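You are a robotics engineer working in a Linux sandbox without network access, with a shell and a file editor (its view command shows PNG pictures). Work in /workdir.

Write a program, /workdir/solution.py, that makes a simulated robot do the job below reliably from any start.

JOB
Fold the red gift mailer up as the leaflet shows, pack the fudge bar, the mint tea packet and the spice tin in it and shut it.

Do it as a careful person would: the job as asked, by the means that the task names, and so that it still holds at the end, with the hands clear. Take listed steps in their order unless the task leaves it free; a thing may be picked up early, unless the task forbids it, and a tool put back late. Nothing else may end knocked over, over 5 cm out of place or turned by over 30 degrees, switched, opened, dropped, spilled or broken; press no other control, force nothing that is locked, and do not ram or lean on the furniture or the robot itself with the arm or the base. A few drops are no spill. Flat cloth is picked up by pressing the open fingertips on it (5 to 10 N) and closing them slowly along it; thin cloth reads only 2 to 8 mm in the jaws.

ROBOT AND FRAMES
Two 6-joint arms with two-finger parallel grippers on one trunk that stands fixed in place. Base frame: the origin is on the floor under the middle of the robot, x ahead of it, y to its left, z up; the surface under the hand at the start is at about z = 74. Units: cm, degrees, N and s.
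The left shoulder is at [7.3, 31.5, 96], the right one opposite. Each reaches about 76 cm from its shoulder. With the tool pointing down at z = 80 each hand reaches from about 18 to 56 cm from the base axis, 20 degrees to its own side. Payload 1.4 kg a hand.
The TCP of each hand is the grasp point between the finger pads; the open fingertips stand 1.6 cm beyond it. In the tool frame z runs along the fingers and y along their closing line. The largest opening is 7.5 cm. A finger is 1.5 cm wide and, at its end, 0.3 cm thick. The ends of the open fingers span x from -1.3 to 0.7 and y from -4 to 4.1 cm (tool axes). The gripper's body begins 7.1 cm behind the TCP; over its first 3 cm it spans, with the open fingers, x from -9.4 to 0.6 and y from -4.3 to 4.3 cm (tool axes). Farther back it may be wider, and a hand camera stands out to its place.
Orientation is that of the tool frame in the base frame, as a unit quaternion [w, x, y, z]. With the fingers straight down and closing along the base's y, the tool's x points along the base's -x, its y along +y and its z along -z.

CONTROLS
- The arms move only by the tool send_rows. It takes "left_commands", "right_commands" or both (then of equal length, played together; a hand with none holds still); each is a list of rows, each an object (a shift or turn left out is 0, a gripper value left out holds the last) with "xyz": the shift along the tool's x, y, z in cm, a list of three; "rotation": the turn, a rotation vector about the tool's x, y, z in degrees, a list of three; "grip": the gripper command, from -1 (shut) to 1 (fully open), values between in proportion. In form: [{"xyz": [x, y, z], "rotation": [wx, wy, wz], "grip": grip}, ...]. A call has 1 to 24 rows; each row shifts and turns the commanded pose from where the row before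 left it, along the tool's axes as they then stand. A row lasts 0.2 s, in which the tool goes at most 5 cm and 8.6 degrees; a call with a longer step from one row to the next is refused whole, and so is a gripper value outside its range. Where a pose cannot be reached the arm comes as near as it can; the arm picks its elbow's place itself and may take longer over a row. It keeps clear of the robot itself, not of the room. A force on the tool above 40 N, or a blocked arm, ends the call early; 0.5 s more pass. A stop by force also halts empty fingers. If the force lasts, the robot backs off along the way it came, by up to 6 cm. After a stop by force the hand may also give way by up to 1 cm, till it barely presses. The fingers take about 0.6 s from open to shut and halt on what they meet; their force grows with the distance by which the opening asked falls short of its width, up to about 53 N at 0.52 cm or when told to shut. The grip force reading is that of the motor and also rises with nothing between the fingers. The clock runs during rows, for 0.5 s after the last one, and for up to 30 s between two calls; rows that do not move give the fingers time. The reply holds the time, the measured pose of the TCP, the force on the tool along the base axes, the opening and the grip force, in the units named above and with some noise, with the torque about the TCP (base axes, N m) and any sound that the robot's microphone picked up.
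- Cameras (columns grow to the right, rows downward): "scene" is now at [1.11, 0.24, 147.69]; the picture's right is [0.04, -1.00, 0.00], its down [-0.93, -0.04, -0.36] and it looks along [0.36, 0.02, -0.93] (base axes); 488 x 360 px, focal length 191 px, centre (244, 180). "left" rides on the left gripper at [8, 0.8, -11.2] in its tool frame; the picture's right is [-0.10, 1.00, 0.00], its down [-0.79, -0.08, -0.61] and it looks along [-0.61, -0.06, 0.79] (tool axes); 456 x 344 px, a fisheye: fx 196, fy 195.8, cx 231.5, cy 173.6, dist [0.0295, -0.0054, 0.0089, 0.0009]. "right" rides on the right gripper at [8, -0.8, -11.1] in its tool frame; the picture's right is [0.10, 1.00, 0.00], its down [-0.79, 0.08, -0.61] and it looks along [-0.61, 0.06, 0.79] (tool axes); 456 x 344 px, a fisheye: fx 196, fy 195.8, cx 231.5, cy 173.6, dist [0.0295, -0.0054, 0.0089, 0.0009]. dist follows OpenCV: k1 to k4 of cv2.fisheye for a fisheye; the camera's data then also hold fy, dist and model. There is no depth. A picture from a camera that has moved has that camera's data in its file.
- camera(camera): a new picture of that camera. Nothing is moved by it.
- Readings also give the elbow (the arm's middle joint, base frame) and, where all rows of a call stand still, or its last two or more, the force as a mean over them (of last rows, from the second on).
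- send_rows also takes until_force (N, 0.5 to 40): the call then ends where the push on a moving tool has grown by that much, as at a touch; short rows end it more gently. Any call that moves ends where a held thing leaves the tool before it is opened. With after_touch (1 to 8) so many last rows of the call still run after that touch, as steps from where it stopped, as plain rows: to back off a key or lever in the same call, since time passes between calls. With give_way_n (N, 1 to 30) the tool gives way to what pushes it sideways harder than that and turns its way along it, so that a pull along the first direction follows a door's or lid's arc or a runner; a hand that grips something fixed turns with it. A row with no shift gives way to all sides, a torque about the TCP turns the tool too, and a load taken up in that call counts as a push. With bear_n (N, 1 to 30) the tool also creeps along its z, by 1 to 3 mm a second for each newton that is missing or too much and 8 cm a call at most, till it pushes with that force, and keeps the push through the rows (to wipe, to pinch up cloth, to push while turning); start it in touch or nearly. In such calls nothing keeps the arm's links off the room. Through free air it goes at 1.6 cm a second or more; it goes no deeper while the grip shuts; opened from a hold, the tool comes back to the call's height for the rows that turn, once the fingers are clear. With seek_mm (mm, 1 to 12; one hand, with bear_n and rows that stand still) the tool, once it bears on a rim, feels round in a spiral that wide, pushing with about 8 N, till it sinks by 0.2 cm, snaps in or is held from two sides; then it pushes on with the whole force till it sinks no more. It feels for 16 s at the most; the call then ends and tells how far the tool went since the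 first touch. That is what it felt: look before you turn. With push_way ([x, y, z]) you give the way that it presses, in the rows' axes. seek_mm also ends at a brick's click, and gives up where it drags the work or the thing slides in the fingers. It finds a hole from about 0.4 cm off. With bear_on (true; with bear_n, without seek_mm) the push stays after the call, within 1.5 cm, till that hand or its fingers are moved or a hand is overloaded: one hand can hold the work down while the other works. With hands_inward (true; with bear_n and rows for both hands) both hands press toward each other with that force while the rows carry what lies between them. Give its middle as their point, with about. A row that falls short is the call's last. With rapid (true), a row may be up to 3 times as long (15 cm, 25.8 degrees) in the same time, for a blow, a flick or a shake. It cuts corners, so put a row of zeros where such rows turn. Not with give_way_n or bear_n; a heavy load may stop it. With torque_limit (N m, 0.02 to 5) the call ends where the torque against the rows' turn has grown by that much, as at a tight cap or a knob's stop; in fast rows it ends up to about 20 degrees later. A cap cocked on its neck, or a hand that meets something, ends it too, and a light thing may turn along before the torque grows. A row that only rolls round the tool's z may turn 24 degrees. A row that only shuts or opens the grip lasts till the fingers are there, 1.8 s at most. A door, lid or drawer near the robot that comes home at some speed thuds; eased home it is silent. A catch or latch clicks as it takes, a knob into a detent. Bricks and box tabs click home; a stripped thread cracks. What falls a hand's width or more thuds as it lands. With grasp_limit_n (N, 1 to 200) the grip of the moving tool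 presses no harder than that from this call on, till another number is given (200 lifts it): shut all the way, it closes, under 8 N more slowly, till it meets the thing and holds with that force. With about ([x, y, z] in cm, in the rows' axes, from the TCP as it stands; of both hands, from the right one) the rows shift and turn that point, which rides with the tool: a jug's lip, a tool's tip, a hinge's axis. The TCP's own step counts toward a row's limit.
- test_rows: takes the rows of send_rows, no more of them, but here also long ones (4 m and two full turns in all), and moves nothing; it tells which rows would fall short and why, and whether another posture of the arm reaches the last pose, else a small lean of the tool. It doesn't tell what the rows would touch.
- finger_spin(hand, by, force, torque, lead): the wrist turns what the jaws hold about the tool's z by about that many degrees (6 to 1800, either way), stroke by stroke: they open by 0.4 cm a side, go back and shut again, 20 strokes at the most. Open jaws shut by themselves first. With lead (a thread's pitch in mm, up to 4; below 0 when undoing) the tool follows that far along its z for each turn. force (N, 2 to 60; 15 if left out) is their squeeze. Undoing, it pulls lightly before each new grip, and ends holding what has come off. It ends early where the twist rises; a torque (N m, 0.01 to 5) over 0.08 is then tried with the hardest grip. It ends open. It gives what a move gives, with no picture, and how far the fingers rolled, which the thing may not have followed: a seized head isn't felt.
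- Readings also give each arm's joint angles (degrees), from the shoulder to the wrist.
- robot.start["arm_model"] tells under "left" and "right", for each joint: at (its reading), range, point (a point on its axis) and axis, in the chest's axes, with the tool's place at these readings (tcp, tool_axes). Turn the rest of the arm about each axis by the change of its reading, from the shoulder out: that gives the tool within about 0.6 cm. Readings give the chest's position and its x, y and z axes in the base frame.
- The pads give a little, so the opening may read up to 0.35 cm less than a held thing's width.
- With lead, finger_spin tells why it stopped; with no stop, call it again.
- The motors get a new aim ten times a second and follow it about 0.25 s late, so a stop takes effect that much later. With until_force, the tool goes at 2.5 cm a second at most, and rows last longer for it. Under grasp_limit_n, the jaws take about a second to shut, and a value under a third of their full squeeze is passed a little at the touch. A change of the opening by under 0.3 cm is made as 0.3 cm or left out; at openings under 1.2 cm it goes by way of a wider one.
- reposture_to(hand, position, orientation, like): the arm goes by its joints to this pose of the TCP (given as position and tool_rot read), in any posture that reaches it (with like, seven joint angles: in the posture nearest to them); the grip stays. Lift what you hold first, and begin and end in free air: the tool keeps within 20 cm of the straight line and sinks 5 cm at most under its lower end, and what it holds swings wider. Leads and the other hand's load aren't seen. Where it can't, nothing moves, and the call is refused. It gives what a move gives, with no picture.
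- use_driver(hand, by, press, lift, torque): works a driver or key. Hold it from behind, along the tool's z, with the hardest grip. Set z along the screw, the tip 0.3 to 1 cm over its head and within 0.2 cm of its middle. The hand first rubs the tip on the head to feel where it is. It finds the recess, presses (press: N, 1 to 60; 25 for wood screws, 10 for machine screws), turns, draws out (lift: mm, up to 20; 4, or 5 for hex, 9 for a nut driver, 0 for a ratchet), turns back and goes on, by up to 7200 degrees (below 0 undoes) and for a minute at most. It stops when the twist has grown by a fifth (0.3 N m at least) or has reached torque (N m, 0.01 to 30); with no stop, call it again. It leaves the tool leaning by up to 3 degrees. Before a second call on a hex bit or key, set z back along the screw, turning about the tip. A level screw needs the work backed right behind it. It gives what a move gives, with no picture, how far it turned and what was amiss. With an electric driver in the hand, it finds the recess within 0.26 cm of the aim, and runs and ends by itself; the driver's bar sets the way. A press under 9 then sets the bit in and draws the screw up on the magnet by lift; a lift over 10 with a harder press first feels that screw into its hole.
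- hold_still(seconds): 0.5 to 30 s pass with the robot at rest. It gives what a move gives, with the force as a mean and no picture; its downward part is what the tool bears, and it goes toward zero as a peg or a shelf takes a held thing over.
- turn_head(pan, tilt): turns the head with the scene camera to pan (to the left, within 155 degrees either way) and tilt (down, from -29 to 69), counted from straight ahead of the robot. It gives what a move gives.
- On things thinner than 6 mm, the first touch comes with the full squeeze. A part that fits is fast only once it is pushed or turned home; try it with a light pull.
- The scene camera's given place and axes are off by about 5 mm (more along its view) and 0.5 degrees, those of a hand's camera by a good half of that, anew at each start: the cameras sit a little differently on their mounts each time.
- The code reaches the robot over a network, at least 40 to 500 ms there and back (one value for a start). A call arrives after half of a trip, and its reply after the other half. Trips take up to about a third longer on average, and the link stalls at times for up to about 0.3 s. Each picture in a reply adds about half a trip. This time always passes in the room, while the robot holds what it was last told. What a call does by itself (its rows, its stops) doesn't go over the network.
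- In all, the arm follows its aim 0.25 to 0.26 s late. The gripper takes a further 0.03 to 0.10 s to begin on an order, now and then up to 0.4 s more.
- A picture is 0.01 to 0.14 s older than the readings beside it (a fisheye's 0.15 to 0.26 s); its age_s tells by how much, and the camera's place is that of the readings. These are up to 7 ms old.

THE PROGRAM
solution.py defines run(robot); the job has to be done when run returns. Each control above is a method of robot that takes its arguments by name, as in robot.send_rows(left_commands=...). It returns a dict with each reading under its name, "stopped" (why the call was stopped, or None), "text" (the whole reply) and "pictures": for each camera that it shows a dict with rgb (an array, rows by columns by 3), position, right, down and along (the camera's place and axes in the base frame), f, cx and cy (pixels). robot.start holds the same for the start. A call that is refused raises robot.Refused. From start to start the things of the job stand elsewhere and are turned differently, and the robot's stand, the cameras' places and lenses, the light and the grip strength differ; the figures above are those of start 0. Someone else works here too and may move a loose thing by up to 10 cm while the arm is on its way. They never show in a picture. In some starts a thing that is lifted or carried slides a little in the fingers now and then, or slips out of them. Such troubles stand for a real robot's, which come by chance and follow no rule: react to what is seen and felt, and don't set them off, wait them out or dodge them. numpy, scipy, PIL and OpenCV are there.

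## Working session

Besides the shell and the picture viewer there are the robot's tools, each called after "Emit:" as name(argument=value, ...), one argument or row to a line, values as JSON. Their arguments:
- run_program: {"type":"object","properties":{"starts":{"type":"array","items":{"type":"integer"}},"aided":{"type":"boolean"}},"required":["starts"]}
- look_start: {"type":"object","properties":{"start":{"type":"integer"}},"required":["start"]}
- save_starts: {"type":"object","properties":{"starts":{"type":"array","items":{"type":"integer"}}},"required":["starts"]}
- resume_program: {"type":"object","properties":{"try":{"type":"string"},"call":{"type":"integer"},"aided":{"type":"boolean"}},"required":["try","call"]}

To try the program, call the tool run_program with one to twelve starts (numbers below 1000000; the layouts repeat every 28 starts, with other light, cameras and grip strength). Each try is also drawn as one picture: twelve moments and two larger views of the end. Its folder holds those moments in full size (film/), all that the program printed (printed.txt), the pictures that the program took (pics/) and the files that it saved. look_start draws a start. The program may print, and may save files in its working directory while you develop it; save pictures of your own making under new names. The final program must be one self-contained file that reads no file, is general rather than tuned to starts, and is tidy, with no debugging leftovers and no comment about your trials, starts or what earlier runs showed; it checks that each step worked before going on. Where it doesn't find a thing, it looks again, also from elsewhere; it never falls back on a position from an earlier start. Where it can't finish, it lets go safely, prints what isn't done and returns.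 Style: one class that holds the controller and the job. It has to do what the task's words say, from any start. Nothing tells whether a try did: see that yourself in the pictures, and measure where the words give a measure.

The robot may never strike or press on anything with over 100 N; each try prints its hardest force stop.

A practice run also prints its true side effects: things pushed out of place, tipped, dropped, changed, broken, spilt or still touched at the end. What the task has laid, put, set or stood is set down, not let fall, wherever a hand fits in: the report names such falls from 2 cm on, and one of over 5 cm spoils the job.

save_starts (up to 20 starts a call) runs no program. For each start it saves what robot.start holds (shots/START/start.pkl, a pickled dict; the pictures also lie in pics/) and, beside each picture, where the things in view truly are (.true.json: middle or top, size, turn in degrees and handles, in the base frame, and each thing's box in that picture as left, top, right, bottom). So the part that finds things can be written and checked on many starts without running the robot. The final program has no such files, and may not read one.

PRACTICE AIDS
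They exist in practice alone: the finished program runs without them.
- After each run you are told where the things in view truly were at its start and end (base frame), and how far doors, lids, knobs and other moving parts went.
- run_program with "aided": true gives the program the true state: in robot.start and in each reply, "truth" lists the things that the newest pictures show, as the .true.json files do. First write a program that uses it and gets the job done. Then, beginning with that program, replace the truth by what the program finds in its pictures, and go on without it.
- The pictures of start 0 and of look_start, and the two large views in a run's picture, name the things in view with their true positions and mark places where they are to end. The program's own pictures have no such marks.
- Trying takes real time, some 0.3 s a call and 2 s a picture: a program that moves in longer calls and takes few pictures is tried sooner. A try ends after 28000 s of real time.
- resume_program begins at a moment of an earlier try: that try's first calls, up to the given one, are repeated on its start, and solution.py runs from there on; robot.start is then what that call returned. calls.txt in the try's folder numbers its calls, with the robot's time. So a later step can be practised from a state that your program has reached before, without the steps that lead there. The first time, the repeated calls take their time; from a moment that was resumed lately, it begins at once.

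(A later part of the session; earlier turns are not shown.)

```bash
cd /workdir && cat src/20_see.py src/25_table.py
```

```text
    # ---------------------------------------------------------------- the mailer's model

    def build_model(self):
        """Samples the panels' edges, and draws a map that tells the panel at each place of the flat blank."""
        self.panel_map = np.full((1000, 1100), -1, np.int16)
        points, normals, panels = [], [], []
        self.moved_by = np.zeros((len(NAMES), len(NAMES)), bool)
        for i, (name, (parent, _, _, outline)) in enumerate(PANELS.items()):
            outline = np.array(outline, float)
            cv2.fillPoly(self.panel_map, [np.round((outline + [27.5, 16]) * 320 - 8).astype(np.int32)], i, shift=4)
            if parent:
                self.moved_by[i] = self.moved_by[NAMES.index(parent)]
                self.moved_by[i, i] = True
            for a, b in zip(outline, np.roll(outline, -1, 0)):
                count = int(np.linalg.norm(b - a) / .7)
                along = unit(b - a)
                for t in (np.arange(count) + 1) / (count + 1):
                    points.append([*(a + (b - a) * t), CARD / 2])
                    normals.append([along[1], -along[0], 0])
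                    panels.append(i)
        self.edge_points, self.edge_normals, self.edge_panels = np.array(points), np.array(normals), np.array(panels)

    def frame(self, x=None):
        """Origin and axes of the mailer."""
        x = self.x if x is None else x
        return x[:3] + TABLE * UP, turn([x[3], x[4], 0]) @ turn(x[5] * UP)

    def angle(self, name):
        return np.degrees(self.x[CREASE[name]])

    def unfold(self, x):
        """For each panel the map from the flat blank to the base frame, and the twist of its crease."""
        shift, rot = self.frame(x)
        rots, shifts, twists = [rot], [shift], [np.zeros(6)]
        for name in NAMES[1:]:
            parent, pivot, axis, _ = PANELS[name]
            i, pivot, axis = NAMES.index(parent), np.array([*pivot, CARD / 2]), np.array([*axis, 0.])
            at, way = rots[i] @ pivot + shifts[i], rots[i] @ axis
            rots.append(rots[i] @ turn(axis * x[CREASE[name]]))
            shifts.append(at - rots[-1] @ pivot)
            twists.append(np.r_[way, cross(at, way)])
        return np.array(rots), np.array(shifts), np.array(twists)

    def cast(self, rots, shifts, origin, rays):
        """The nearest panel (-1 for none) that each ray meets, and its distance."""
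        starts = np.einsum('kij,ki->kj', rots, origin - shifts)[:, None]
        ways = rays @ rots
        depth = (CARD / 2 - starts[..., 2]) / np.where(np.abs(ways[..., 2]) < 1e-6, 1e-6, ways[..., 2])
        cells = np.clip((starts[..., :2] + depth[..., None] * ways[..., :2] + [27.5, 16]) * 20, 0, [1099, 999]).astype(int)
        hit = (self.panel_map[cells[..., 1], cells[..., 0]] == np.arange(len(NAMES))[:, None]) & (depth > 0)
        depth = np.where(hit, depth, np.inf)
        return np.where(hit.any(0), depth.argmin(0), -1), depth.min(0)

    # ---------------------------------------------------------------- cameras

    def shoot(self, camera):
        """Takes a picture and keeps with it what the fitting needs."""
        view = dict(self.robot.camera(camera=camera)['pictures'][camera], name=camera)
        view['at'] = np.array(view['position'], float)
        view['axes'] = Rotation.from_matrix(np.column_stack([view['right'], view['down'], view['along']])).as_matrix()
        view['error'] = np.zeros(7)
        view['arms'] = {hand: (self.joints(hand), self.reading[hand + '_gripper_width']) for hand in HANDS}
        if camera in HANDS:
            view['q'] = self.read_joints(camera)
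            view['bend'] = self.bend(camera, view['q'])
            p, rot = self.chain(camera, view['q'])[:2]
            view['at'], view['axes'] = (view['at'] - p) @ rot, rot.T @ view['axes']
        return self.develop(view)

    def develop(self, view):
        rgb = cv2.GaussianBlur(view['rgb'].astype(np.float32), (0, 0), .7)
        view['light'] = np.log(rgb.sum(2) + 20)
        view['red'] = rgb[..., 0] - 1.25 * rgb[..., 1]
        view['redness'] = (rgb[..., 0] - rgb[..., 1]) / (rgb[..., 0] + rgb[..., 1] + 10)
        view['clear'] = self.clear_of_robot(view)
        tint = -np.diff(np.log(rgb + 6))
        pixel = self.pixels(view, self.table_grid(1, 0)[22:-22, 28:56])
        pixel = pixel[(sample(view['clear'], pixel) > 0) & (sample(view['redness'], pixel) < .28)]
        for i, name in enumerate(('warm', 'yellow')):
            view[name] = tint[..., i] - (np.median(sample(tint[..., i], pixel)) if len(pixel) else 0)
        return view

    def place_camera(self, view, x=None):
        """A view's camera pose, the pose of what carries it, and the twists of its mount and of the view's own error."""
        x = self.x if x is None else x
        name = view['name']
        if name in HANDS:
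            p, rot, points, axes = self.chain(name, view['q'] + view['bend'] + x[OFFSET[name]] + view['error'][:6])
        else:
            p, rot = np.zeros(3), np.eye(3)
        mount = x[MOUNT[name]] + (0 if name in HANDS else view['error'][:6])
        at, look = p + rot @ (view['at'] + mount[:3]), rot @ turn(mount[3:]) @ view['axes']
        mount_twists = np.block([[np.zeros((3, 3)), rot.T], [rot.T, cross(at, rot.T)]])
        return at, look, (p, rot), mount_twists, np.hstack([axes, cross(points, axes)]) if name in HANDS else mount_twists

    def project(self, view, local, x=None):
        """Pixels of points given in a camera's own axes."""
        scale = 1 + (self.x if x is None else x)[LENS[view['name']]]
        if view.get('model') == 'fisheye':
            radius = np.hypot(local[..., 0], local[..., 1]) + 1e-9
            theta = np.minimum(np.arctan2(radius, local[..., 2]), 1.5)
            scale = scale * theta * np.polyval([*view['dist'][::-1], 1], theta ** 2) / radius
        else:
            scale = scale / np.maximum(local[..., 2], 1)
        return local[..., :2] * scale[..., None] * [view['f'], view.get('fy', view['f'])] + [view['cx'], view['cy']]

    def pixels(self, view, points):
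        at, look = self.place_camera(view)[:2]
        return self.project(view, (points - at) @ look)

    def clear_of_robot(self, view):
        """Mask of the pixels that neither the arms nor the fisheye's rim hide."""
        height, width = view['rgb'].shape[:2]
        mask = np.zeros((height, width), np.uint8)
        mask[4:-4, 4:-4] = 1
        if view['name'] in HANDS:
            mask &= cv2.circle(np.zeros_like(mask), (width // 2, height // 2), width // 2 - 10, 1, -1)
        at, look = self.place_camera(view)[:2]
        for hand, (q, opening) in view['arms'].items():
            p, rot, points, _ = self.chain(hand, q)
            own = hand == view['name']
            if own:
                p, rot = self.place_camera(view)[2]
            for hull in self.hand_hulls(opening)[:4 if own else 5]:
                local = (p + hull @ rot.T - at) @ look
                local = np.concatenate([local + (local[:, None] - local) * t for t in (0, .25, .5)]).reshape(-1, 3)
                local = local[unit(local)[:, 2] > .15]
                if len(local) > 2:
                    corners = cv2.convexHull(np.round(self.project(view, local)).astype(np.int32))
                    cv2.fillConvexPoly(mask, corners, 0)
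                    cv2.polylines(mask, [corners], True, 0, 7)
            for a, b in [] if own else zip(points[1:5], points[2:6]):
                for local in (np.linspace(a, b, 10) - at) @ look:
                    if unit(local)[2] > .2:
                        radius = view['f'] * 4.8 / max(np.linalg.norm(local), 6)
                        cv2.circle(mask, tuple(int(v) for v in self.project(view, local)), int(radius), 0, -1)
        return mask

    # ---------------------------------------------------------------- fitting the model to pictures

    def visible_edges(self, view, x, rots, shifts):
        """The model's edge points that a view should show: place, panel, pixel, outward normal and kind."""
        at, look = self.place_camera(view, x)[:2]
        rot, panels = rots[self.edge_panels], self.edge_panels
        middle = np.einsum('nij,nj->ni', rot, self.edge_points) + shifts[panels]
        outward, face = np.einsum('nij,nj->ni', rot, self.edge_normals), rot[:, :, 2]
        distance = np.linalg.norm(middle - at, axis=1)
        ray = (middle - at) / distance[:, None]
        slant = (ray * face).sum(1)
        points = middle - face * np.sign(slant)[:, None] * CARD / 2
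        across = unit(cross(ray, cross(face, outward)))
        across *= np.sign((across * outward).sum(1))[:, None]
        pixel = self.project(view, (points - at) @ look, x)
        along = unit(self.project(view, (points + .05 * cross(face, outward) - at) @ look, x) - pixel)
        normal = along[:, ::-1] * [1, -1]
        normal *= np.sign(((self.project(view, (points + .05 * across - at) @ look, x) - pixel) * normal).sum(1))[:, None]
        margin = across * (2.5 / view['f'])
        inside, _ = self.cast(rots, shifts, at, ray - margin)
        outside, behind = self.cast(rots, shifts, at, ray + margin)
        beyond, _ = self.cast(rots, shifts, at, ray + 2 * margin)
        contrast = np.abs((face * rots[outside, :, 2]).sum(1)) < .8
        silhouette = (outside < 0) & (beyond < 0)
        overlap = (outside >= 0) & (outside != panels) & ((behind > distance + 2) | contrast & (behind > distance - 1))
        keep = (inside == panels) & (np.abs(slant) > .12) & (silhouette | overlap) & (((points - at) @ look)[:, 2] > 1)
        for reach in (-3, 3):
            keep &= sample(view['clear'], pixel + reach * normal) > 0
        return points[keep], panels[keep], pixel[keep], normal[keep], silhouette[keep]

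    def edge_strength(self, view, pixel, normal, silhouette, steps):
        """How much each place along the normals looks like the edge: red to not red, or a step of light."""
        places = pixel[:, None] + steps[:, None] * normal[:, None]
        red, light = sample(view['red'], places), sample(view['light'], places)
        inner = sample(view['red'], places - 2.5 * normal[:, None])
        is_red = sample(view['redness'], places - 2.5 * normal[:, None]) > .3
        stays_red = sample(view['redness'], places + 2.5 * normal[:, None]) > .3
        fall = -gaussian_filter1d(red, 1.2, order=1, mode='nearest') * 6 / np.maximum(inner, 15)
        step = np.abs(gaussian_filter1d(light, 1.2, order=1, mode='nearest')) * 30
        strength = np.where(silhouette[:, None], fall * ~stays_red, np.minimum(step, .6 + .1 * step) * stays_red)
        return strength * is_red * (sample(view['clear'], places) > 0)

    def best_step(self, strength, steps, reach):
        """Offset of the likeliest edge along each normal, and its strength."""
        peaks = (strength[:, 1:-1] >= strength[:, :-2]) & (strength[:, 1:-1] >= strength[:, 2:])
        best = (peaks * strength[:, 1:-1] * np.exp(-.5 * (steps[1:-1] / reach) ** 2)).argmax(1) + 1
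        before, peak, after = (strength[np.arange(len(best)), best + k] for k in (-1, 0, 1))
        between = np.clip(.5 * (after - before) / np.maximum(2 * peak - before - after, 1e-6), -.5, .5)
        return steps[best] + .5 * between, peak

    def finger_edges(self, view, x, steps, reach):
        """Matches the open fingers' outlines, which tell how the camera sits on the hand."""
        at, look, (p, rot) = self.place_camera(view, x)[:3]
        points, normals = [], []
        for side in (1, -1):
            for i, (a, b) in enumerate(np.array(FINGER_EDGES) * [1, side, 1]):
                line = p + np.linspace(a, b, 2 + int(np.linalg.norm(b - a) / .5)) @ rot.T
                pixel = self.project(view, (line - at) @ look, x)
                normal = unit(np.gradient(pixel, axis=0))[:, ::-1] * [1, -1]
                points.append(line)
                normals.append(normal * np.sign(normal[:, :1]) * side * (1 if i < 2 else -1))
        points, normal = np.vstack(points), np.vstack(normals)
        places = self.project(view, (points - at) @ look, x)[:, None] + steps[:, None] * normal[:, None]
        rise = gaussian_filter1d(sample(view['rgb'][..., 0].astype(np.float32), places), 1.6, order=1, mode='nearest') / 15
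        found, strength = self.best_step(rise, steps, reach)
        return points, normal, found, np.clip(2 * strength - .6, 0, 1)

    def wrenches(self, view, x, points, normal):
        """How far each edge moves along its normal in the picture, for a twist of its point and for the lens."""
        at, look = self.place_camera(view, x)[:2]
        local = (points - at) @ look
        pixel = self.project(view, local, x)
        pull = np.stack([((self.project(view, local + .01 * row, x) - pixel) * normal).sum(1) for row in look], 1) * 100
        return np.hstack([cross(points, pull), pull]), ((pixel - [view['cx'], view['cy']]) * normal).sum(1)

    def fit(self, views, reaches=(6, 4, 3, 2, 1.5, 1.5), start=None, fingers=False):
        """Fits the estimate to the edges in some views. Gives the state, its covariance and the edges' agreement."""
        x = (self.x if start is None else start).copy()
        size = SIZE + 7 * len(views)
        prior = np.zeros((size, size))
        prior[:SIZE, :SIZE] = np.linalg.inv(self.cov)
        for i, view in enumerate(views):
            spread = np.radians([.12, .12, .15, .25, .25, .3]) if view['name'] in HANDS else [.03] * 3 + [.0005] * 3
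            own = np.arange(7) + SIZE + 7 * i
            prior[own, own] = np.r_[spread, .3] ** -2.
            view['error'] = np.zeros(7)
        for reach in reaches:
            steps = np.arange(-2 * reach - 1, 2 * reach + 1.1, .5)
            rots, shifts, twists = self.unfold(x)
            pose_twists = np.block([[np.zeros((3, 3)), np.eye(3)], [np.eye(3), cross(shifts[0], np.eye(3))]])
            normal_matrix = prior.copy()
            gradient = -prior @ np.concatenate([x - self.x] + [view['error'] for view in views])
            seen, matched = np.zeros(len(NAMES)), np.zeros(len(NAMES))
            for i, view in enumerate(views):
                name, own = view['name'], SIZE + 7 * i
                mount_twists, own_twists = self.place_camera(view, x)[3:]
                points, panels, pixel, normal, silhouette = self.visible_edges(view, x, rots, shifts)
                found, strength = self.best_step(self.edge_strength(view, pixel, normal, silhouette, steps), steps, reach)
                miss = found - view['error'][6] * silhouette
                trust = np.clip(3 * strength - .6, 0, 1) * np.where(silhouette, 1, .3)
                wrench, zoom = self.wrenches(view, x, points, normal)
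                jac = np.zeros((len(points), size))
                jac[:, POSE] = wrench @ pose_twists.T
                jac[:, 6:22] = (wrench @ twists.T * self.moved_by[panels])[:, 1:]
                jac[:, MOUNT[name]] = -wrench @ mount_twists.T
                jac[:, own:own + 6] = -wrench @ own_twists.T
                jac[:, own + 6], jac[:, LENS[name]] = silhouette, zoom
                if name in HANDS:
                    jac[:, OFFSET[name]] = jac[:, own:own + 6]
                np.add.at(seen, panels, np.where(silhouette, 1, .3))
                np.add.at(matched, panels, trust * (np.abs(miss) < 1.5))
                if fingers and name in HANDS:
                    points, normal, finger_miss, finger_trust = self.finger_edges(view, x, steps, reach)
                    wrench, zoom = self.wrenches(view, x, points, normal)
                    more = np.zeros((len(points), size))
                    more[:, MOUNT[name]], more[:, LENS[name]] = -wrench @ mount_twists.T, zoom
                    jac, miss, trust = np.vstack([jac, more]), np.r_[miss, finger_miss], np.r_[trust, finger_trust]
                weight = trust / (1 + (miss / (.6 * reach)) ** 2) ** 2 / max(1, .6 * reach) ** 2
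                normal_matrix += (jac.T * weight) @ jac
                gradient += jac.T @ (weight * miss)
            step = np.linalg.solve(normal_matrix, gradient)
            x += step[:SIZE]
            for i, view in enumerate(views):
                view['error'] = view['error'] + step[SIZE + 7 * i:SIZE + 7 * i + 7]
        return dict(x=x, cov=np.linalg.inv(normal_matrix)[:SIZE, :SIZE], seen=seen, matched=matched,
                    share=matched.sum() / (seen.sum() + 1), errors=[view['error'] for view in views])

    def accept(self, views, result):
        self.x, self.cov = result['x'], result['cov']
        for view, error in zip(views, result['errors']):
            view['error'] = error
            if view['name'] in HANDS:
                self.drift[view['name']] = error[:6]

    def doubt(self, shift):
        """Widens the estimate of the mailer's place by some cm, and of its creases a little."""
        self.cov[POSE, POSE] += np.diag(np.square([shift, shift, 0, 0, 0, shift / 12]))
        self.cov[6:22, 6:22] += np.diag(np.radians(np.where(np.abs(self.x[6:22]) > .05, 1.5, .3)) ** 2)

    def expect(self, spread, hand='', **angles):
        """Sets creases, those of a side for its hand, to the angles that a move should have left them at."""
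        for name, angle in angles.items():
            i = CREASE[name if name in CREASE else f"{hand} {name.replace('_', ' ')}"]
            self.cov[i] = self.cov[:, i] = 0
            self.x[i], self.cov[i, i] = np.radians(angle), np.radians(spread) ** 2

    def expect_tip(self, spread, angle):
        """Sets how far the base is tipped up about its back crease, by the weight of the lid."""
        way = np.r_[5.65, -heading(np.degrees(self.x[5]))[:2]]
        self.cov[2:5] = self.cov[:, 2:5] = 0
        self.x[2:5], self.cov[2:5, 2:5] = np.radians(angle) * way, np.radians(spread) ** 2 * np.outer(way, way) + 1e-6 * np.eye(3)

    def table_grid(self, cell, height=CARD):
        xs, ys = np.meshgrid(np.arange(5, 95, cell), np.arange(-70, 70, cell))
        return np.stack([xs, ys, np.full_like(xs, TABLE + height)], -1)

    def search(self, view, turns):
        """Slides and turns the mailer's silhouette over the scene picture; gives the state that covers the red best."""
        cell, x = .7, self.x.copy()
        grid = self.table_grid(cell)
        pixel = self.pixels(view, grid)
        red = (np.where(sample(view['redness'], pixel) > .3, 1, -1) * sample(view['clear'], pixel)).astype(np.float32)
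        red = cv2.copyMakeBorder(red, 48, 48, 48, 48, cv2.BORDER_CONSTANT, value=0)
        at = self.place_camera(view)[0]
        patch = np.stack([*np.meshgrid(np.arange(-48, 49) * cell, np.arange(-48, 49) * cell), np.zeros((97, 97))], -1)
        rays = unit(patch + [x[0], x[1], TABLE + CARD] - at).reshape(-1, 3)
        best = -np.inf, x
        for change in turns:
            trial = x.copy()
            trial[5] += np.radians(change)
            shape = (self.cast(*self.unfold(trial)[:2], at, rays)[0] >= 0).reshape(97, 97).astype(np.float32)
            scores = cv2.matchTemplate(red, shape, cv2.TM_CCORR)
            row, column = np.unravel_index(scores.argmax(), scores.shape)
            if scores[row, column] > best[0]:
                trial[:2] = grid[row, column, :2]
                best = scores[row, column], trial
        return best[1]

    def look(self, shift=.4):
        """Brings the estimate up to date, after the mailer may have moved by some cm. Gives the head's view."""
        hands = [hand for hand in HANDS if shift < 3 and abs(self.point(hand)[1]) < 41]
        if hands:
            self.wait(.5)
        self.doubt(shift)
        views = [self.shoot(camera) for camera in ('scene', *hands)]
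        self.update(views, shift)
        return views[0]

    def update(self, views, shift):
        if shift > 2:
            self.x = self.search(views[0], range(-32, 33, 4))
        self.accept(views, self.fit(views))

    # ---------------------------------------------------------------- the table, the leaflet and the treats

    def survey(self, view):
        """Finds the table's near edge as a line x = a + b y, and the leaflet's outline on the table."""
        ys = np.arange(-50, 50.1)
        a, b = np.meshgrid(np.arange(16, 40, .25), np.linspace(-.08, .08, 17))
        lines = np.stack(np.broadcast_arrays(a[..., None] + b[..., None] * ys, ys, TABLE), -1)
        inner, outer = (self.pixels(view, lines + [step, 0, 0]) for step in (.8, -.8))
        wood = np.hypot(sample(view['warm'], inner), sample(view['yellow'], inner)) < .15
        steps = np.clip(sample(view['light'], inner) - sample(view['light'], outer), -.2, .5) * wood * sample(view['clear'], outer)
        best = steps.sum(2).argmax()
        self.edge = np.array([a.flat[best], b.flat[best]])
        grid = self.table_grid(.5, 0)
        pixel = self.pixels(view, grid)
        paper = (sample(view['warm'] + view['yellow'], pixel) < -.27) & (sample(view['clear'], pixel) > 0)
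        paper &= (grid[..., 0] > self.edge[0] + 30) & (np.abs(grid[..., 1]) < 48)
        _, labels, stats, _ = cv2.connectedComponentsWithStats(paper.astype(np.uint8))
        large = np.isin(labels, 1 + np.flatnonzero(stats[1:, cv2.CC_STAT_AREA] > 300))
        outline = cv2.convexHull(np.argwhere(large.T).astype(np.int32)) if large.any() else np.array([[-1, -1]])
        inside = cv2.fillConvexPoly(np.zeros(large.shape, np.uint8), outline, 1)
        self.leaflet_map = cv2.distanceTransform(1 - inside, cv2.DIST_L2, 5) / 2

    def from_leaflet(self, points):
        cells = np.clip((points[..., :2] - [5, -70]) * 2, 0, [179, 279]).astype(int)
        return self.leaflet_map[cells[..., 1], cells[..., 0]]

    def from_edge(self, points):
        return points[..., 0] - self.edge[0] - self.edge[1] * points[..., 1]

    def match_treat(self, view, name, grid, yaws):
        """Slides a treat's shape over its colour on a grid of places; gives the best score and (x, y, yaw)."""
        pixel, cell = self.pixels(view, grid), grid[0, 1, 0] - grid[0, 0, 0]
        warm, yellow, clear = (sample(view[key], pixel) for key in ('warm', 'yellow', 'clear'))
        green = np.clip(-warm / .3 - .3, 0, 1) * (yellow > -.2)
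        if name == 'mint tea packet':
            colour = green
        elif name == 'fudge bar':
            colour = np.clip(-(warm + yellow) / .16 - .4, 0, 1) * (warm > -.27)
        else:
            colour = np.clip(yellow / .4, -.2, 1) * (np.abs(warm) < .15)
        blot = np.ones((1 + 2 * round(.4 / cell),) * 2, np.uint8)
        colour = cv2.morphologyEx((colour * clear).astype(np.float32), cv2.MORPH_CLOSE, blot)
        reach = round(6.5 / cell)
        places = np.stack(np.meshgrid(*[np.arange(-reach, reach + 1) * cell] * 2), -1)
        ray = (grid.mean((0, 1)) - self.place_camera(view)[0])
        allowed = (self.from_leaflet(grid) > 2) & (self.from_edge(grid) > -1) & (np.abs(grid[..., 1]) < 60)
        best = 0., None
        for yaw in yaws:
            if name == 'spice tin':
                outside = np.linalg.norm(places, axis=-1) - 1.7
            else:
                levels = np.linspace(-THICK, 0, 5)[:, None, None, None]
                outside = (np.abs((places + levels * ray[:2] / ray[2]) @ about(UP, yaw)[:2, :2]) - TREATS[name]).max(-1).min(0)
            inner, ring = np.clip(.5 - outside / cell, 0, 1), np.clip(.5 - (outside - 1.2) / cell, 0, 1)
            shape = inner / inner.sum() - (ring - inner) / (ring - inner).sum()
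            scores = cv2.filter2D(colour, -1, shape.astype(np.float32), borderType=cv2.BORDER_REPLICATE) * allowed
            if scores.max() > best[0]:
                best = scores.max(), np.array([*grid.reshape(-1, 3)[scores.argmax(), :2], yaw])
        return best

    def find_treat(self, view, name, near=None, reach=5.):
        """Where a view shows a treat on the table, anywhere or near a place, or None."""
        def patch(middle, reach, cell):
            steps = np.arange(-reach, reach + cell / 2, cell)
            return np.stack(np.broadcast_arrays(middle[0] + steps, middle[1] + steps[:, None], TABLE + THICK), -1)

        grid = self.table_grid(.5, THICK) if near is None else patch(near, reach + 6, .5)
        yaws = np.zeros(1) if name == 'spice tin' else np.arange(0, 180, 15.)
        place = self.match_treat(view, name, grid, yaws)[1]
        if place is None:
            return None
        score, place = self.match_treat(view, name, patch(place, 8, .15), place[2] + (yaws - yaws.mean()) / 7)
        self.score = score
        return place if score > (.33 if name == 'spice tin' else .5) else None

    def shows_packed(self, view, name):
        """Whether a view shows a patch of a treat's tint inside the box."""
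        origin, axes = self.ground()
        places = np.stack(np.broadcast_arrays(np.arange(-8, 8, .25), np.arange(-3, 5.5, .25)[:, None], 3), -1)
        pixel = self.pixels(view, origin + places @ axes.T)
        warm, yellow = PACKED_TINTS[name]
        near = np.hypot(sample(view['warm'], pixel) - warm, sample(view['yellow'], pixel) - yellow) < .24
        return cv2.erode(near.astype(np.uint8), np.ones((6, 6), np.uint8)).sum() > 4
```

```bash
cd /workdir && cat src/30_start.py src/35_push.py src/70_job.py dev/dbg.py dev/exp.py
```

```text
    # ---------------------------------------------------------------- moves in the mailer's frame

    def ground(self):
        """The mailer's frame as it would lie flat on the table."""
        return np.array([*self.x[:2], TABLE]), turn(self.x[5] * UP)

    def placed(self, hand, stop, frame=None):
        """A stop written for the right hand in the mailer's frame, as one for this hand in the base frame."""
        origin, axes = frame or self.ground()
        axes, stop = axes * [SIDE[hand], 1, 1], dict(stop)
        if 'at' in stop:
            stop['at'] = origin + axes @ np.asarray(stop['at'], float)
        if 'rot' in stop:
            stop['rot'] = axes @ stop['rot'] * [1, SIDE[hand], 1]
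        if 'push' in stop:
            stop['push'] = axes @ np.asarray(stop['push'], float)
        if 'pad' in stop:
            stop['pad'] = np.asarray(stop['pad']) * [1, SIDE[hand], 1]
        return stop

    def work(self, hand, *stops, offset=TIP, pace=2.5, grip=None, **options):
        offset = np.asarray(offset) * [1, SIDE[hand], 1]
        self.move(hand, *[self.placed(hand, stop) for stop in stops], offset=offset, pace=pace, grip=grip, **options)

    def local(self, hand, offset=TIP):
        """Where a tool point is in the mailer's frame, mirrored for the left hand."""
        origin, axes = self.ground()
        return (self.point(hand, np.asarray(offset) * [1, SIDE[hand], 1]) - origin) @ axes * [SIDE[hand], 1, 1]

    def reach(self, hand, *stops, offset=TIP, grip=None, **options):
        """Takes a hand by its joints through stops in the base frame."""
        goals = [self.posture(hand, stop['at'], stop['rot'], offset) for stop in stops]
        if any(goal is None for goal in goals):
            raise Trouble(f"the {hand} hand cannot reach {np.round(stops[-1]['at']).tolist()}")
        self.play({hand: self.swing(hand, goals, grip)}, **options)

    def travel(self, hand, *stops, offset=TIP, grip=None, frame=None, **options):
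        self.reach(hand, *[self.placed(hand, stop, frame) for stop in stops], offset=np.asarray(offset) * [1, SIDE[hand], 1],
                   grip=grip, **options)

    def square(self, x=0., y=0.):
        """The frame of a mailer that lies at (x, y) with its lid away from the robot."""
        return np.array([x, y, TABLE]), about(UP, -90)

    def park(self, *hands):
        routes = {}
        for hand in hands:
            stop = self.placed(hand, dict(at=(44, 29, 17), rot=aim(-90, 10, -10)), self.square())
            if np.linalg.norm(self.point(hand) - stop['at']) > 2:
                routes[hand] = self.swing(hand, [self.posture(hand, stop['at'], stop['rot'])], 1)
        if routes:
            self.play(routes)

    # ---------------------------------------------------------------- finding the blank

    def find_blank(self):
        """Finds the flat blank from the head, wherever it lies and however it is turned."""
        view = self.shoot('scene')
        self.x[:2] = 42, 0
        self.x = self.search(view, range(0, 360, 4))
        self.doubt(3)
        result = self.fit([view])
        if result['share'] < .5:
            raise Trouble('the blank is not in sight')
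        self.accept([view], result)
        return view

    def calibrate(self):
        """Learns the errors of the arms and the cameras from pictures of the flat blank, which must lie still."""
        self.park(*HANDS)
        self.reading = self.robot.turn_head(pan=0, tilt=60)
        self.find_blank()
        origin, axes = self.frame()
        middle = origin + axes @ [0, 5, 0]
        frame = self.square(np.clip(middle[0] - 4, 35, 38), np.clip(middle[1], -4, 4))
        views = []
        for hand in HANDS:
            for at, rot in (((8, 6, 10), aim(0, 40, -20)), ((2, 2, 12), aim(0, 15)), ((3, 8, 10), aim(-90, 0, -15)),
                            ((9, 4, 8), aim(-60, 10, 5)), ((8, 4, 9), aim(-150, 25))):
                self.travel(hand, dict(at=at, rot=rot), frame=frame)
                views.append(self.steady_shot(hand))
            self.park(hand)
        views.append(self.find_blank())
        result = self.fit(views, (14, 12, 10, 8, 6, 5, 4, 3, 3, 2, 2, 1.5, 1.5, 1.5), fingers=True)
        self.log(f"calibrated {result['share']:.2f}")
        if result['share'] > .7 and np.abs(self.frame()[0] - origin).max() < 1 and np.abs(self.frame()[1] - axes).max() < .05:
            self.accept(views, result)
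            self.survey(views[-1])
            self.blank_place = self.work_place()

    # ---------------------------------------------------------------- pushing the blank into place

    def outline(self):
        """Points round the flat blank, as complex numbers."""
        half = np.array([4 - 13j, 11.6 - 12.5j, 14 - 11j, 24.2 - 5j, 24.2, 24.2 + 5j, 14 + 11j, 14.3 + 21.2j, 7.3 + 29.3j, 3 + 30.6j])
        return np.r_[half, -half.conj()]

    def look_up(self, values, places):
        """Reads a map on the half-centimetre table grid at complex places."""
        return values[np.clip(2 * places.imag + 140, 0, 279).astype(int), np.clip(2 * places.real - 10, 0, 179).astype(int)]

    def work_place(self):
        """The pose (place, yaw) nearest to the best one that leaves room between the table's edge and the leaflet."""
        x, y, yaw = np.meshgrid(np.arange(35.5, 44, .5), np.arange(-6, 6.1), [-90, -94, -98])
        corners = (x + 1j * y)[..., None] + np.exp(1j * np.radians(yaw))[..., None] * self.outline()
        cost = (np.abs(x - 39) + .2 * np.abs(y) + .1 * (-90 - yaw) + 5 * np.maximum(x - 39.5 + (yaw + 90) / 2.5, 0)
                + 3 * np.maximum(self.edge[0] + 10.5 - x, 0) + 3 * np.maximum(2 - self.look_up(self.leaflet_map, corners).min(-1), 0))
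        best = cost.argmin()
        return x.flat[best] + 1j * y.flat[best], np.radians(yaw.flat[best])

    def misplaced(self, place, yaw, goal, slack=1.):
        """How many cm the blank has to go till it is near enough to a goal."""
        off, swing = place - goal[0], (yaw - goal[1] + np.pi) % (2 * np.pi) - np.pi
        return (np.hypot(np.maximum(np.abs(off.real) - slack, 0), np.maximum(np.abs(off.imag) - 2 * slack, 0))
                + SLIDE_RADIUS * np.maximum(np.abs(swing) - np.radians(2.5) * slack, 0))

    def slide(self, contact, force, length):
        """The blank's shift and turn in its own frame, when a finger at a contact pushes it for some length."""
        spin = ((contact - SLIDE_CENTRE).conj() * force).imag / SLIDE_RADIUS ** 2
        length = length / np.abs(force + 1j * spin * (contact - SLIDE_CENTRE))
        angle = spin * length
        return (force - 1j * spin * SLIDE_CENTRE) * length * np.exp(.5j * angle) * np.sinc(angle / (2 * np.pi)), angle

    def plan_pushes(self, goal, obstacles=(), sides_only=False, failed=()):
        """Beam search for strokes (hand, contact, inward, force, length, place, yaw) that bring the blank to a goal."""
        grid = self.table_grid(.5, 0)
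        places = grid[..., 0] + 1j * grid[..., 1]
        free = np.min([np.abs(places - complex(*at[:2])) for at in obstacles] + [np.full(places.shape, 99.)], 0)
        card_cost = 8 * np.maximum(2 - self.leaflet_map, 0) + 8 * np.maximum(12 - grid[..., 0], 0) + 4 * np.maximum(5.5 - free, 0)
        barred = (self.from_edge(grid) < 2) | (grid[..., 0] < 26) | (self.leaflet_map < 6) | (free < 6.5)

        def finger_cost(hand, at, way):
            out = at - complex(*self.arms[hand]['points'][0, :2])
            too_far = np.abs(out) + 6 * np.clip(.5 + (way * out.conj()).real / np.abs(out), 0, 1.2) > 59
            return 999 * (too_far | self.look_up(barred, at)) + .1 * np.maximum(SIDE[hand] * at.imag, 0)

        spots = [(complex(side * x, y), np.exp(1j * np.radians(90 + side * (way - 90))), np.exp(1j * np.radians(slant)))
                 for (x, y), way in PUSH_PLACES for side in (1, -1) for slant in (-10, 0, 10) if x > 20 or not sides_only]
        contact, inward, slant = np.array(spots).T[..., None]
        lengths = np.array([1, 2, 3.5, 6, 9, 13])
        effort = 3 + .1 * lengths + sum(5 * (np.abs(contact - spot) < 3) for spot in failed) + np.zeros(contact.shape)
        shift, spin = self.slide(contact, inward * slant, lengths)
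        place, yaw, spent, plans = np.array([complex(*self.x[:2])]), self.x[5:6], np.zeros(1), [[]]
        for _ in range(14):
            facing = np.exp(1j * yaw)[:, None, None]
            to_place, to_yaw = place[:, None, None] + facing * shift, yaw[:, None, None] + spin
            to_facing = np.exp(1j * to_yaw)
            landing = place[:, None, None] + facing * (contact - 2 * inward)
            by_hand = np.array([np.maximum(finger_cost(hand, to_place + to_facing * contact, to_facing * inward),
                                           finger_cost(hand, landing, facing * inward)) for hand in HANDS])
            by_hand = np.maximum.accumulate(by_hand, -1)
            middle = to_place + to_facing * SLIDE_CENTRE
            strain = (self.look_up(card_cost, to_place[..., None] + to_facing[..., None] * self.outline()).max(-1)
                      + 8 * np.maximum(self.edge[0] + 8 - middle.real, 0))
            cost = spent[:, None, None] + effort + by_hand.min(0) + np.maximum.accumulate(strain, -1)
            left = self.misplaced(to_place, to_yaw, goal, .5)
            order = np.argsort(cost + left + 3 * (left > 0), None)[:6000]
            cells = np.round([middle.real.flat[order] / 1.5, middle.imag.flat[order] / 1.5, to_yaw.flat[order] * 10])
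            order = order[np.sort(np.unique(cells, axis=1, return_index=True)[1])[:100]]
            plans = [plans[i] + [(HANDS[by_hand[:, i, k, n].argmin()], contact[k, 0], inward[k, 0], (inward * slant)[k, 0], lengths[n],
                                  to_place[i, k, n], to_yaw[i, k, n])] for i, k, n in zip(*np.unravel_index(order, cost.shape))]
            place, yaw, spent = to_place.flat[order], to_yaw.flat[order], cost.flat[order]
            if left.flat[order[0]] == 0:
                break
        self.plan_cost = spent[0], left.flat[order[0]]
        return plans[0]

    def stroke(self, hand, contact, inward, force, length):
        """Sets the shut fingers on the table beside the blank and pushes it along an arc."""
        def stop(at, height=0., **more):
            return dict(at=np.array([at.real, at.imag, TABLE + height]), rot=rot, **more)

        shift, spin = self.slide(contact, force, np.linspace(0, length, 2 + int(length / 3)))
        path = np.r_[contact - 2 * inward, shift + np.exp(1j * spin) * (contact - .5 * inward)]
        path = complex(*self.x[:2]) + np.exp(1j * self.x[5]) * path
        ways, ahead = np.exp(1j * np.angle(np.diff(path))), np.degrees(np.angle(path[-1] - path[0]))
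        options = []
        for aside in range(-90, 91, 30):
            for lean, forward in ((32, 0), (32, 12), (20, 12), (20, 24), (10, 24)):
                rot = about(heading(ahead + 90), forward) @ leaning(ahead + aside, lean)
                q = self.posture(hand, **stop(path[1]))
                if q is not None:
                    sinking = self.compliance(hand, q, NOSE)[2]
                    jamming = sinking @ heading(ahead) / sinking[2]
                    options.append((max(jamming, -.3) + .2 * abs(q[5]) + .005 * forward, len(options), rot))
        for cost, _, rot in sorted(options):
            if all(self.can_reach(hand, **stop(at, height)) for at in path[[0, -1]] for height in (0, 8)):
                break
        else:
            return
        self.reach(hand, stop(path[0], 8), offset=NOSE, grip=-1)
        self.move(hand, stop(path[0], 1), stop(path[0], pace=.5), dict(push=-3 * UP, rows=2),
                  *[stop(at, pace=.8, push=(1.2 * way.real, 1.2 * way.imag, -3)) for at, way in zip(path[1:], ways)], offset=NOSE)
        self.log(f'pushed {np.degrees(np.arctan2(rot[1, 0], rot[0, 0])) - ahead:.0f} {cost:.2f}', hand, NOSE)
        lag = ((path[-1] - complex(*self.point(hand, NOSE)[:2])) / ways[-1]).real
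        if lag > .4:
            self.move(hand, stop(path[-1] + min(lag, 2) * ways[-1], pace=.5, push=self.force[hand]), offset=NOSE)
            self.log('more', hand, NOSE)
        self.move(hand, stop(path[-1] - .7 * ways[-1], .3, pace=.7), stop(path[-1] - ways[-1], 8), offset=NOSE)

    def align(self, goal):
        """Pushes the blank, stroke by stroke, till it lies at a goal. Once it is creased, its sides alone are pushed."""
        hand, failed = None, []
        for count in range(24):
            if self.misplaced(complex(*self.x[:2]), self.x[5], goal, 1 + .05 * count) == 0:
                return self.park(*HANDS)
            plan = self.plan_pushes(goal, self.treats.values(), self.angle('back') > 5, failed)
            *push, place, yaw = plan[0]
            if hand not in (None, push[0]):
                self.park(hand)
            hand, before = push[0], self.x[[0, 1, 5]]
            self.log(f'plan {len(plan)} {np.round(self.plan_cost, 1)} {hand} {push[1]:.1f} {push[4]} to {place:.1f} {np.degrees(yaw):.0f}')
            self.stroke(*push)
            self.x[[0, 1, 5]] = place.real, place.imag, yaw
            self.look(3)
            if np.abs((self.x[[0, 1, 5]] - before) * [1, 1, SLIDE_RADIUS]).max() < .15 * push[4]:
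                failed.append(push[1])
        raise Trouble('the blank does not go where it is pushed')

    # ---------------------------------------------------------------- the job

    def recover(self):
        """Lets go of everything, parks the hands and looks the mailer over."""
        for hand in sorted(HANDS, key=lambda hand: hand in self.pinned):
            self.pinned.pop(hand, None)
            try:
                x, y, z = self.local(hand)
                if z < 14:
                    self.work(hand, dict(at=(x, y, z)))
                    self.set_grip(hand, max(self.reading[hand + '_gripper_width'] / 3.75 - 1, -.3), grasp_limit_n=200)
                    self.work(hand, dict(at=(x + 5 * (10 < x < 30), y, max(z, 11))), dict(at=(max(x + 5, 20), y, 14)))
            except Trouble:
                self.settle(hand)
            self.park(hand)
        self.front_holder = None

    def insist(self, what, done, step, *arguments, tries=4):
        """Repeats a step till it is seen to have worked."""
        for _ in range(tries):
            if not done():
                self.log(f'>> {what}')
                try:
                    step(*arguments)
                except Trouble as trouble:
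                    self.log(f'TROUBLE {trouble}')
                    self.recover()
                    if self.blank_place:
                        self.look(3)
        if not done():
            raise Trouble(what)

    def place_blank(self):
        """Brings the blank to where the hands reach all of it; once it is creased, roughly there will do.

        Gives the hand that is nearer to its wing.
        """
        slack = 1 if self.angle('back') < 5 else 3.5
        if not self.treats or self.x[0] < 34.2 or self.misplaced(complex(*self.x[:2]), self.x[5], self.blank_place, slack) > 0:
            self.park(*HANDS)
            self.clear_table(self.blank_place)
            self.look(3)
            self.align(self.blank_place)
        return min(HANDS, key=lambda hand: self.homeward(hand, self.placed(hand, dict(at=(10, 23, 0)))['at']))

    def raise_front(self):
        hand = self.place_blank()
        (self.fold_front if self.angle('front') > 10 else self.crease_front if self.angle('back') > 5 else self.crease_back)(hand)

    def raise_rear(self):
        hand = self.place_blank()
        (self.fold_back if self.angle('back') > 22 else self.raise_back)(hand)

    def close_side(self, hand):
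        self.take_front(OTHER[hand])
        if self.angle(hand + ' inner') < 12:
            return self.crease_side(hand)
        clicks = self.clicks
        self.roll_side(hand)
        self.latch_side(hand)
        if self.clicks > clicks:
            self.done.add(hand)

    def close_lid(self, hand):
        self.take_front(OTHER[hand])
        self.catch_flap(hand)
        self.leave_front()
        self.park(OTHER[hand])
        self.shut_lid(hand)
        self.expect(4, lid=90, flap=90)
        self.look(1)

    def do_job(self):
        self.insist('the blank is not found', lambda: self.blank_place, self.calibrate)
        self.insist('the front wall is not up', lambda: self.angle('front') > 70, self.raise_front, tries=9)
        self.insist('the back wall is not up', lambda: self.angle('back') > 75, self.raise_rear, tries=6)
        for hand in reversed(HANDS):
            if hand in self.done:
                continue
            for wall in ('back', 'front'):
                self.insist(f'the {hand} {wall} ear is not in', lambda: self.angle(f'{hand} {wall} ear') > 82, self.fold_ear, hand, wall)
            self.insist('the back wall is not upright', lambda: self.angle('back') > 84, self.straighten_back, hand)
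            self.insist(f'the {hand} side is not latched', lambda: hand in self.done, self.close_side, hand)
        self.insist('the tuck flap is not bent', lambda: self.angle('flap') > 58, self.bend_flap, 'left')
        if self.treats:
            self.free_hands()
        for name in TREATS:
            self.insist(f'the {name} is not packed', lambda: name not in self.treats, self.pack, name, tries=6)
        for hand in HANDS:
            self.insist(f'the {hand} wing is not folded', lambda: self.angle(hand + ' wing') > 90, self.fold_wing, hand)
        self.insist('the lid is not shut', lambda: self.lid_lean() > 84, self.close_lid, 'right')
        self.free_hands()
import sys,os,pickle,glob,time,copy,traceback,importlib
import sol
from sol import *
from PIL import Image
np.set_printoptions(precision=2,suppress=True,linewidth=200)
TN={'front wall':'front','back wall':'back','lid':'lid','tuck flap':'flap'}
for h in HANDS: TN.update({f'{h} front ear':f'{h} front ear',f'{h} back ear':f'{h} back ear',f'{h} lid wing':f'{h} wing',f'{h} outer wall':f'{h} outer',f'{h} wall top':f'{h} top',f'{h} inner wall':f'{h} inner'})
SHORT={n:''.join(w[0] for w in n.split()) if ' ' in n else n for n in NAMES}
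STATIC=('robot','panel_map','edge_points','edge_normals','edge_panels','moved_by')
def overlay(j,view,x=None,scale=2):
    x=j.x if x is None else x
    im=cv2.resize(view['rgb'],None,fx=scale,fy=scale,interpolation=cv2.INTER_CUBIC)
    pts,pan,px,n,sil=j.visible_edges(view,x,*j.unfold(x)[:2])
    for p,s in zip(px,sil): cv2.circle(im,tuple(int(v) for v in (p+.5)*scale),1,(0,255,0) if s else (0,255,255),-1)
    cs,_=cv2.findContours(cv2.resize(view['clear'],None,fx=scale,fy=scale),cv2.RETR_LIST,cv2.CHAIN_APPROX_SIMPLE); cv2.drawContours(im,cs,-1,(60,60,255),1)
    return im
def slim(v): return {k:(w.copy() if k=='error' else w) for k,w in v.items() if k not in('light','red','redness','clear','warm','yellow')}
def errors(e,t,stale=(),lim=4):
    d=e-t; d[5]=(d[5]+np.pi)%(2*np.pi)-np.pi; o=[]
    if np.hypot(*d[:2])>.35 or abs(d[5])>.025: o.append(f'{d[0]:.1f},{d[1]:.1f},{np.degrees(d[5]):.1f}')
    if np.hypot(*d[3:5])>.06: o.append(f'tip{np.degrees(np.hypot(*d[3:5])):.0f}')
    return ' '.join(o+[f'{SHORT[k]}{np.degrees(d[i]):+.0f}' for k,i in CREASE.items() if abs(d[i])>np.radians(lim) and k not in stale])
class Abort(Exception): pass
class Spy:
    def __init__(s,robot): s.r=robot; s.start=robot.start; s.Refused=robot.Refused; s.n=0; s.job=None; s.truth={}; s.marks=[]; s.see(robot.start)
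    def see(s,r):
        for t in r.get('truth') or []:
            n=t['name'].replace('red gift mailer','').strip() or 'box'; s.truth[TN.get(n,n)]=dict(t,n=s.n)
    def __getattr__(s,k):
        f=getattr(s.r,k)
        def g(**kw):
            r=f(**kw); s.n+=1; s.see(r); s.last=r
            for key in r:
                if not key.startswith(('left_','right_','chest','head','text','truth','time','stopped','pictures','taken')) and 'allow a turn' not in key and 'stops so far' not in key: print('NOTE',s.n,key,str(r[key])[:200])
            for l in r['text'].split(chr(10)):
                if any(w in l.lower() for w in ('click','sound','thud','heard','crack','snap')): print('SOUND',s.n,l[:160])
            if r.get('stopped'): print('STOP',s.n,r['stopped'])
            return r
        return g
class Dev(MailerJob):
    def __init__(s,robot):
        spy=Spy(robot)
        if robot.start.get('time',1)>0.01 or 'arm_model' not in robot.start:
            src=pickle.load(open('/workdir/dev/resume.pkl','rb')); s.pinned={}; s.treats={}; s.unsettled=set(); s.__dict__.update(src['state']); s.tries={}; spy.n=src['n']; spy.truth=src['truth']; spy.see(robot.start); s.robot=spy; s.build_model()
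            if 'left_position' in robot.start: assert np.abs(np.array(robot.start['right_position'])-s.reading['right_position']).max()<1.5,'wrong resume state'
        else: MailerJob.__init__(s,spy)
    def mark(s,name):
        st={k:v for k,v in s.__dict__.items() if k not in STATIC}; st['reading']={k:v for k,v in s.reading.items() if k!='pictures'}
        pickle.dump(dict(state=st,n=s.robot.n,truth=s.robot.truth),open(f'm_{name}.pkl','wb')); print(f'== {name} call {s.robot.n} t={s.reading["time"]}')
    def shoot(s,c):
        v=MailerJob.shoot(s,c); n=f'p{s.robot.n:03d}_{c}'; v['n']=s.robot.n
        if not s.inlook: pickle.dump(dict(view=slim(v),x=s.x.copy(),cov=s.cov.copy(),truth=copy.deepcopy(s.robot.truth),n=s.robot.n),open(n+'.pkl','wb')); Image.fromarray(v['rgb']).save(n+'.png')
        return v
    inlook=False; cheat=True
    def look(s,shift=.4):
        s.inlook=True; s.n0=s.robot.n
        try: return MailerJob.look(s,shift)
        finally: s.inlook=False
    def update(s,views,shift):
        rec=dict(views=[slim(v) for v in views],x=s.x.copy(),cov=s.cov.copy(),shift=shift,tag=sys._getframe(3).f_code.co_name+'<'+sys._getframe(4).f_code.co_name,pinned=list(s.pinned)); drift=dict(s.drift)
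        if not hasattr(s,'bias'): s.bias=np.zeros(3)
        MailerJob.update(s,views,shift); est=s.x.copy(); out=''
        if 'box' in s.robot.truth:
            s.tx=est.copy(); t=s.true_state(s.n0); t[22:]=rec['x'][22:]; t[[0,1,5]]+=s.bias; rec['true']=t; rec['stale']=set(s.stale); out=errors(est,t,s.stale)
            if s.cheat:
                for k in s.stale: t[CREASE[k]]=rec['x'][CREASE[k]]
                if np.hypot(*t[3:5])<.03: t[2:5]=0
                s.x=t.copy(); s.drift=drift; c=s.cov; s.cov=rec['cov']*0; s.cov[22:,22:]=rec['cov'][22:,22:]; s.cov[:22,:22]=np.diag(np.minimum(np.diag(c)[:22],[.04]*3+[1e-4]*3+[1e-3]*16))
        pickle.dump(rec,open(f'l{s.robot.n:03d}.pkl','wb')); s.show(f"L {rec['tag']} [{out}]",since=s.n0)
    def calibrate(s):
        MailerJob.calibrate(s)
        if 'box' in s.robot.truth:
            s.tx=s.x.copy(); x=s.true_state(s.robot.n-1); s.bias=s.x[[0,1,5]]-x[[0,1,5]]; s.bias[2]=(s.bias[2]+np.pi)%(2*np.pi)-np.pi; print('bias',s.bias*[1,1,57.3],'edge',s.edge,'place',s.blank_place)
    def insist(s,what,done,step,*a,**k):
        def step2(*a):
            s.mark(f'{s.robot.n:03d}'); s.tries=getattr(s,'tries',{}); k=what+str([s.angle(n)>v for n,v in (('front',10),('back',6),('back',22),('left inner',12),('right inner',12))]); s.tries[k]=s.tries.get(k,0)+1
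            if s.tries[k]>s.patience: raise Abort(what)
            step(*a)
        if s.until and s.until in what: raise Abort('until')
        MailerJob.insist(s,what,done,step2,*a,**k)
    until=None; patience=2
    def log(s,tag='',hand=None,offset=TIP): s.show(tag,hand,np.asarray(offset)*[1,SIDE[hand] if hand else 1,1])
    def peek(s,*cams):
        for c in cams: s.shoot(c)
    def true_state(s,since=None):
        from scipy.optimize import least_squares
        T={k:t for k,t in s.robot.truth.items() if t['n']>=(since or s.robot.n)}; T['box']=s.robot.truth['box']; x=getattr(s,'tx',s.x).copy(); t=T['box']; x[:2]=t['centre'][:2]; x[5]=np.radians(t['yaw']); x[2:5]=0
        for k in CREASE:
            if k in T and 'now' in T[k]: x[CREASE[k]]=np.radians(T[k]['now'])
        def res(d):
            y=x.copy(); y[:22]+=d; R,S,_=s.unfold(y); o=[d[:6]*[1,1,.1,1,1,10],[d[CREASE[k]]*(100 if k in T else .05) for k in CREASE]]
            for i,n in enumerate(NAMES):
                k='box' if i==0 else n
                if k in T:
                    P=np.array(PANELS[n][3]); o.append(R[i]@np.r_[(P.min(0)+P.max(0))/2,.15]+S[i]-T[k]['centre'])
            return np.concatenate(o)
        x[:22]+=least_squares(res,np.zeros(22),loss='soft_l1',f_scale=.2,max_nfev=15).x; s.tx=x; kids={k:[n for i,n in enumerate(NAMES) if s.moved_by[i,NAMES.index(k)]] for k in CREASE}
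        s.stale={k for k in CREASE if not any(n in T for n in kids[k])}; return x
    def show(s,tag='',hand=None,offset=TIP,since=None):
        T=s.robot.truth; t=T.get('box'); f=lambda v:','.join('%.1f'%a for a in v); o,B=s.frame(); out=f'{s.robot.n} {tag}'
        if hand:
            p,R=s.chain(hand,s.goal[hand])[:2]; out+=f" d {f((p+R@offset-o)@B)} at {f((s.point(hand,offset)-o)@B)} F {','.join('%.0f'%a for a in np.array(s.reading[hand+'_wrist_force'])@B)}"
        if t: x=np.degrees(s.true_state(since)); out+=f" | {f(t['centre'])} {t['yaw']:.0f} t{t['tilt']} "+' '.join(f"{SHORT[k]}={x[CREASE[k]]:.0f}{'?' if k in s.stale else ''}" for k in CREASE if abs(x[CREASE[k]])>1.5)
        print(out)
    def items(s):
        o,B=s.ground(); print('  items',' | '.join(f"{n[:3]} {np.round(s.robot.truth[n]['centre'],1).tolist()} box {np.round((s.robot.truth[n]['centre']-o)@B,1).tolist()} {s.robot.truth[n]['yaw']:.0f} t{s.robot.truth[n]['tilt']}{'' if s.robot.truth[n]['n']==s.robot.n else '?'}" for n in TREATS if n in s.robot.truth))
def main(robot,f,cls=Dev):
    so=sys.stdout; sys.stdout=open('out.txt','w',buffering=1); j=None
    try: j=cls(robot); f(j)
    except Abort as e: print('ABORT',e)
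    except Exception: print(traceback.format_exc(limit=-4).replace("    ","").replace("^","").replace("~","")[-420:])
    finally:
        if j: j.mark('end')
        sys.stdout=so
def offline(start=0):
    class R: pass
    r=R(); r.start=pickle.load(open(f'/workdir/shots/{start}/start.pkl','rb')); return MailerJob(r)
def loadview(j,f):
    d=pickle.load(open(f,'rb')); j.x=d['x']; j.cov=d['cov']; return j.develop(d['view']),d
from dbg import *
def trial(j,h,tag,*a,**k):
    try: return trial1(j,h,tag,*a,**k)
    except Trouble as e: print(tag,e)
def trial1(j,h,tag,e,n,rot,off,N,names,grip=1,top=1.6,lead=1.2,step=.3,press=1):
    e=np.array([*e,0.]); n=np.array([*n,0.]); off=np.array(off); T=j.robot.truth
    j.travel(h,dict(at=e+lead*n+[0,0,4],rot=rot),offset=off,grip=grip)
    j.work(h,dict(at=e+lead*n+[0,0,1]),dict(at=e+lead*n+[0,0,-.4],pace=.5),offset=off); z0=j.local(h,off)[2]
    j.work(h,dict(at=e+[0,0,z0-.15]),dict(push=-N*n+[0,0,-2]),dict(push=-N*n+[0,0,-press],rows=3),dict(push=-N*n+[0,0,-1.5]),offset=off,pace=.4); p=j.local(h,off); out=f'{tag} z0 {z0:.2f} edge {(p-e)@n:.2f} z {p[2]:.2f}:'
    for z in np.arange(step,top+.01,step):
        j.work(h,dict(at=p+[0,0,z],push=-N*n),offset=off); q=j.local(h,off)
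        out+=f' [{(q-p)@n:.1f} {q[2]-p[2]:.1f} '+'/'.join('%.0f'%T[k]['now'] for k in names)+']'
        if (q-p)@n<-1.2: break
    j.work(h,dict(at=q+[0,0,.3]),dict(at=e+2*n+[0,0,q[2]+.5]),dict(at=e+2*n+[0,0,4]),offset=off)
    print(out,'rest','/'.join('%.0f'%T[k]['now'] for k in names),T['box']['centre'],T['box']['yaw']); return sum(T[k]['now'] for k in names)
```

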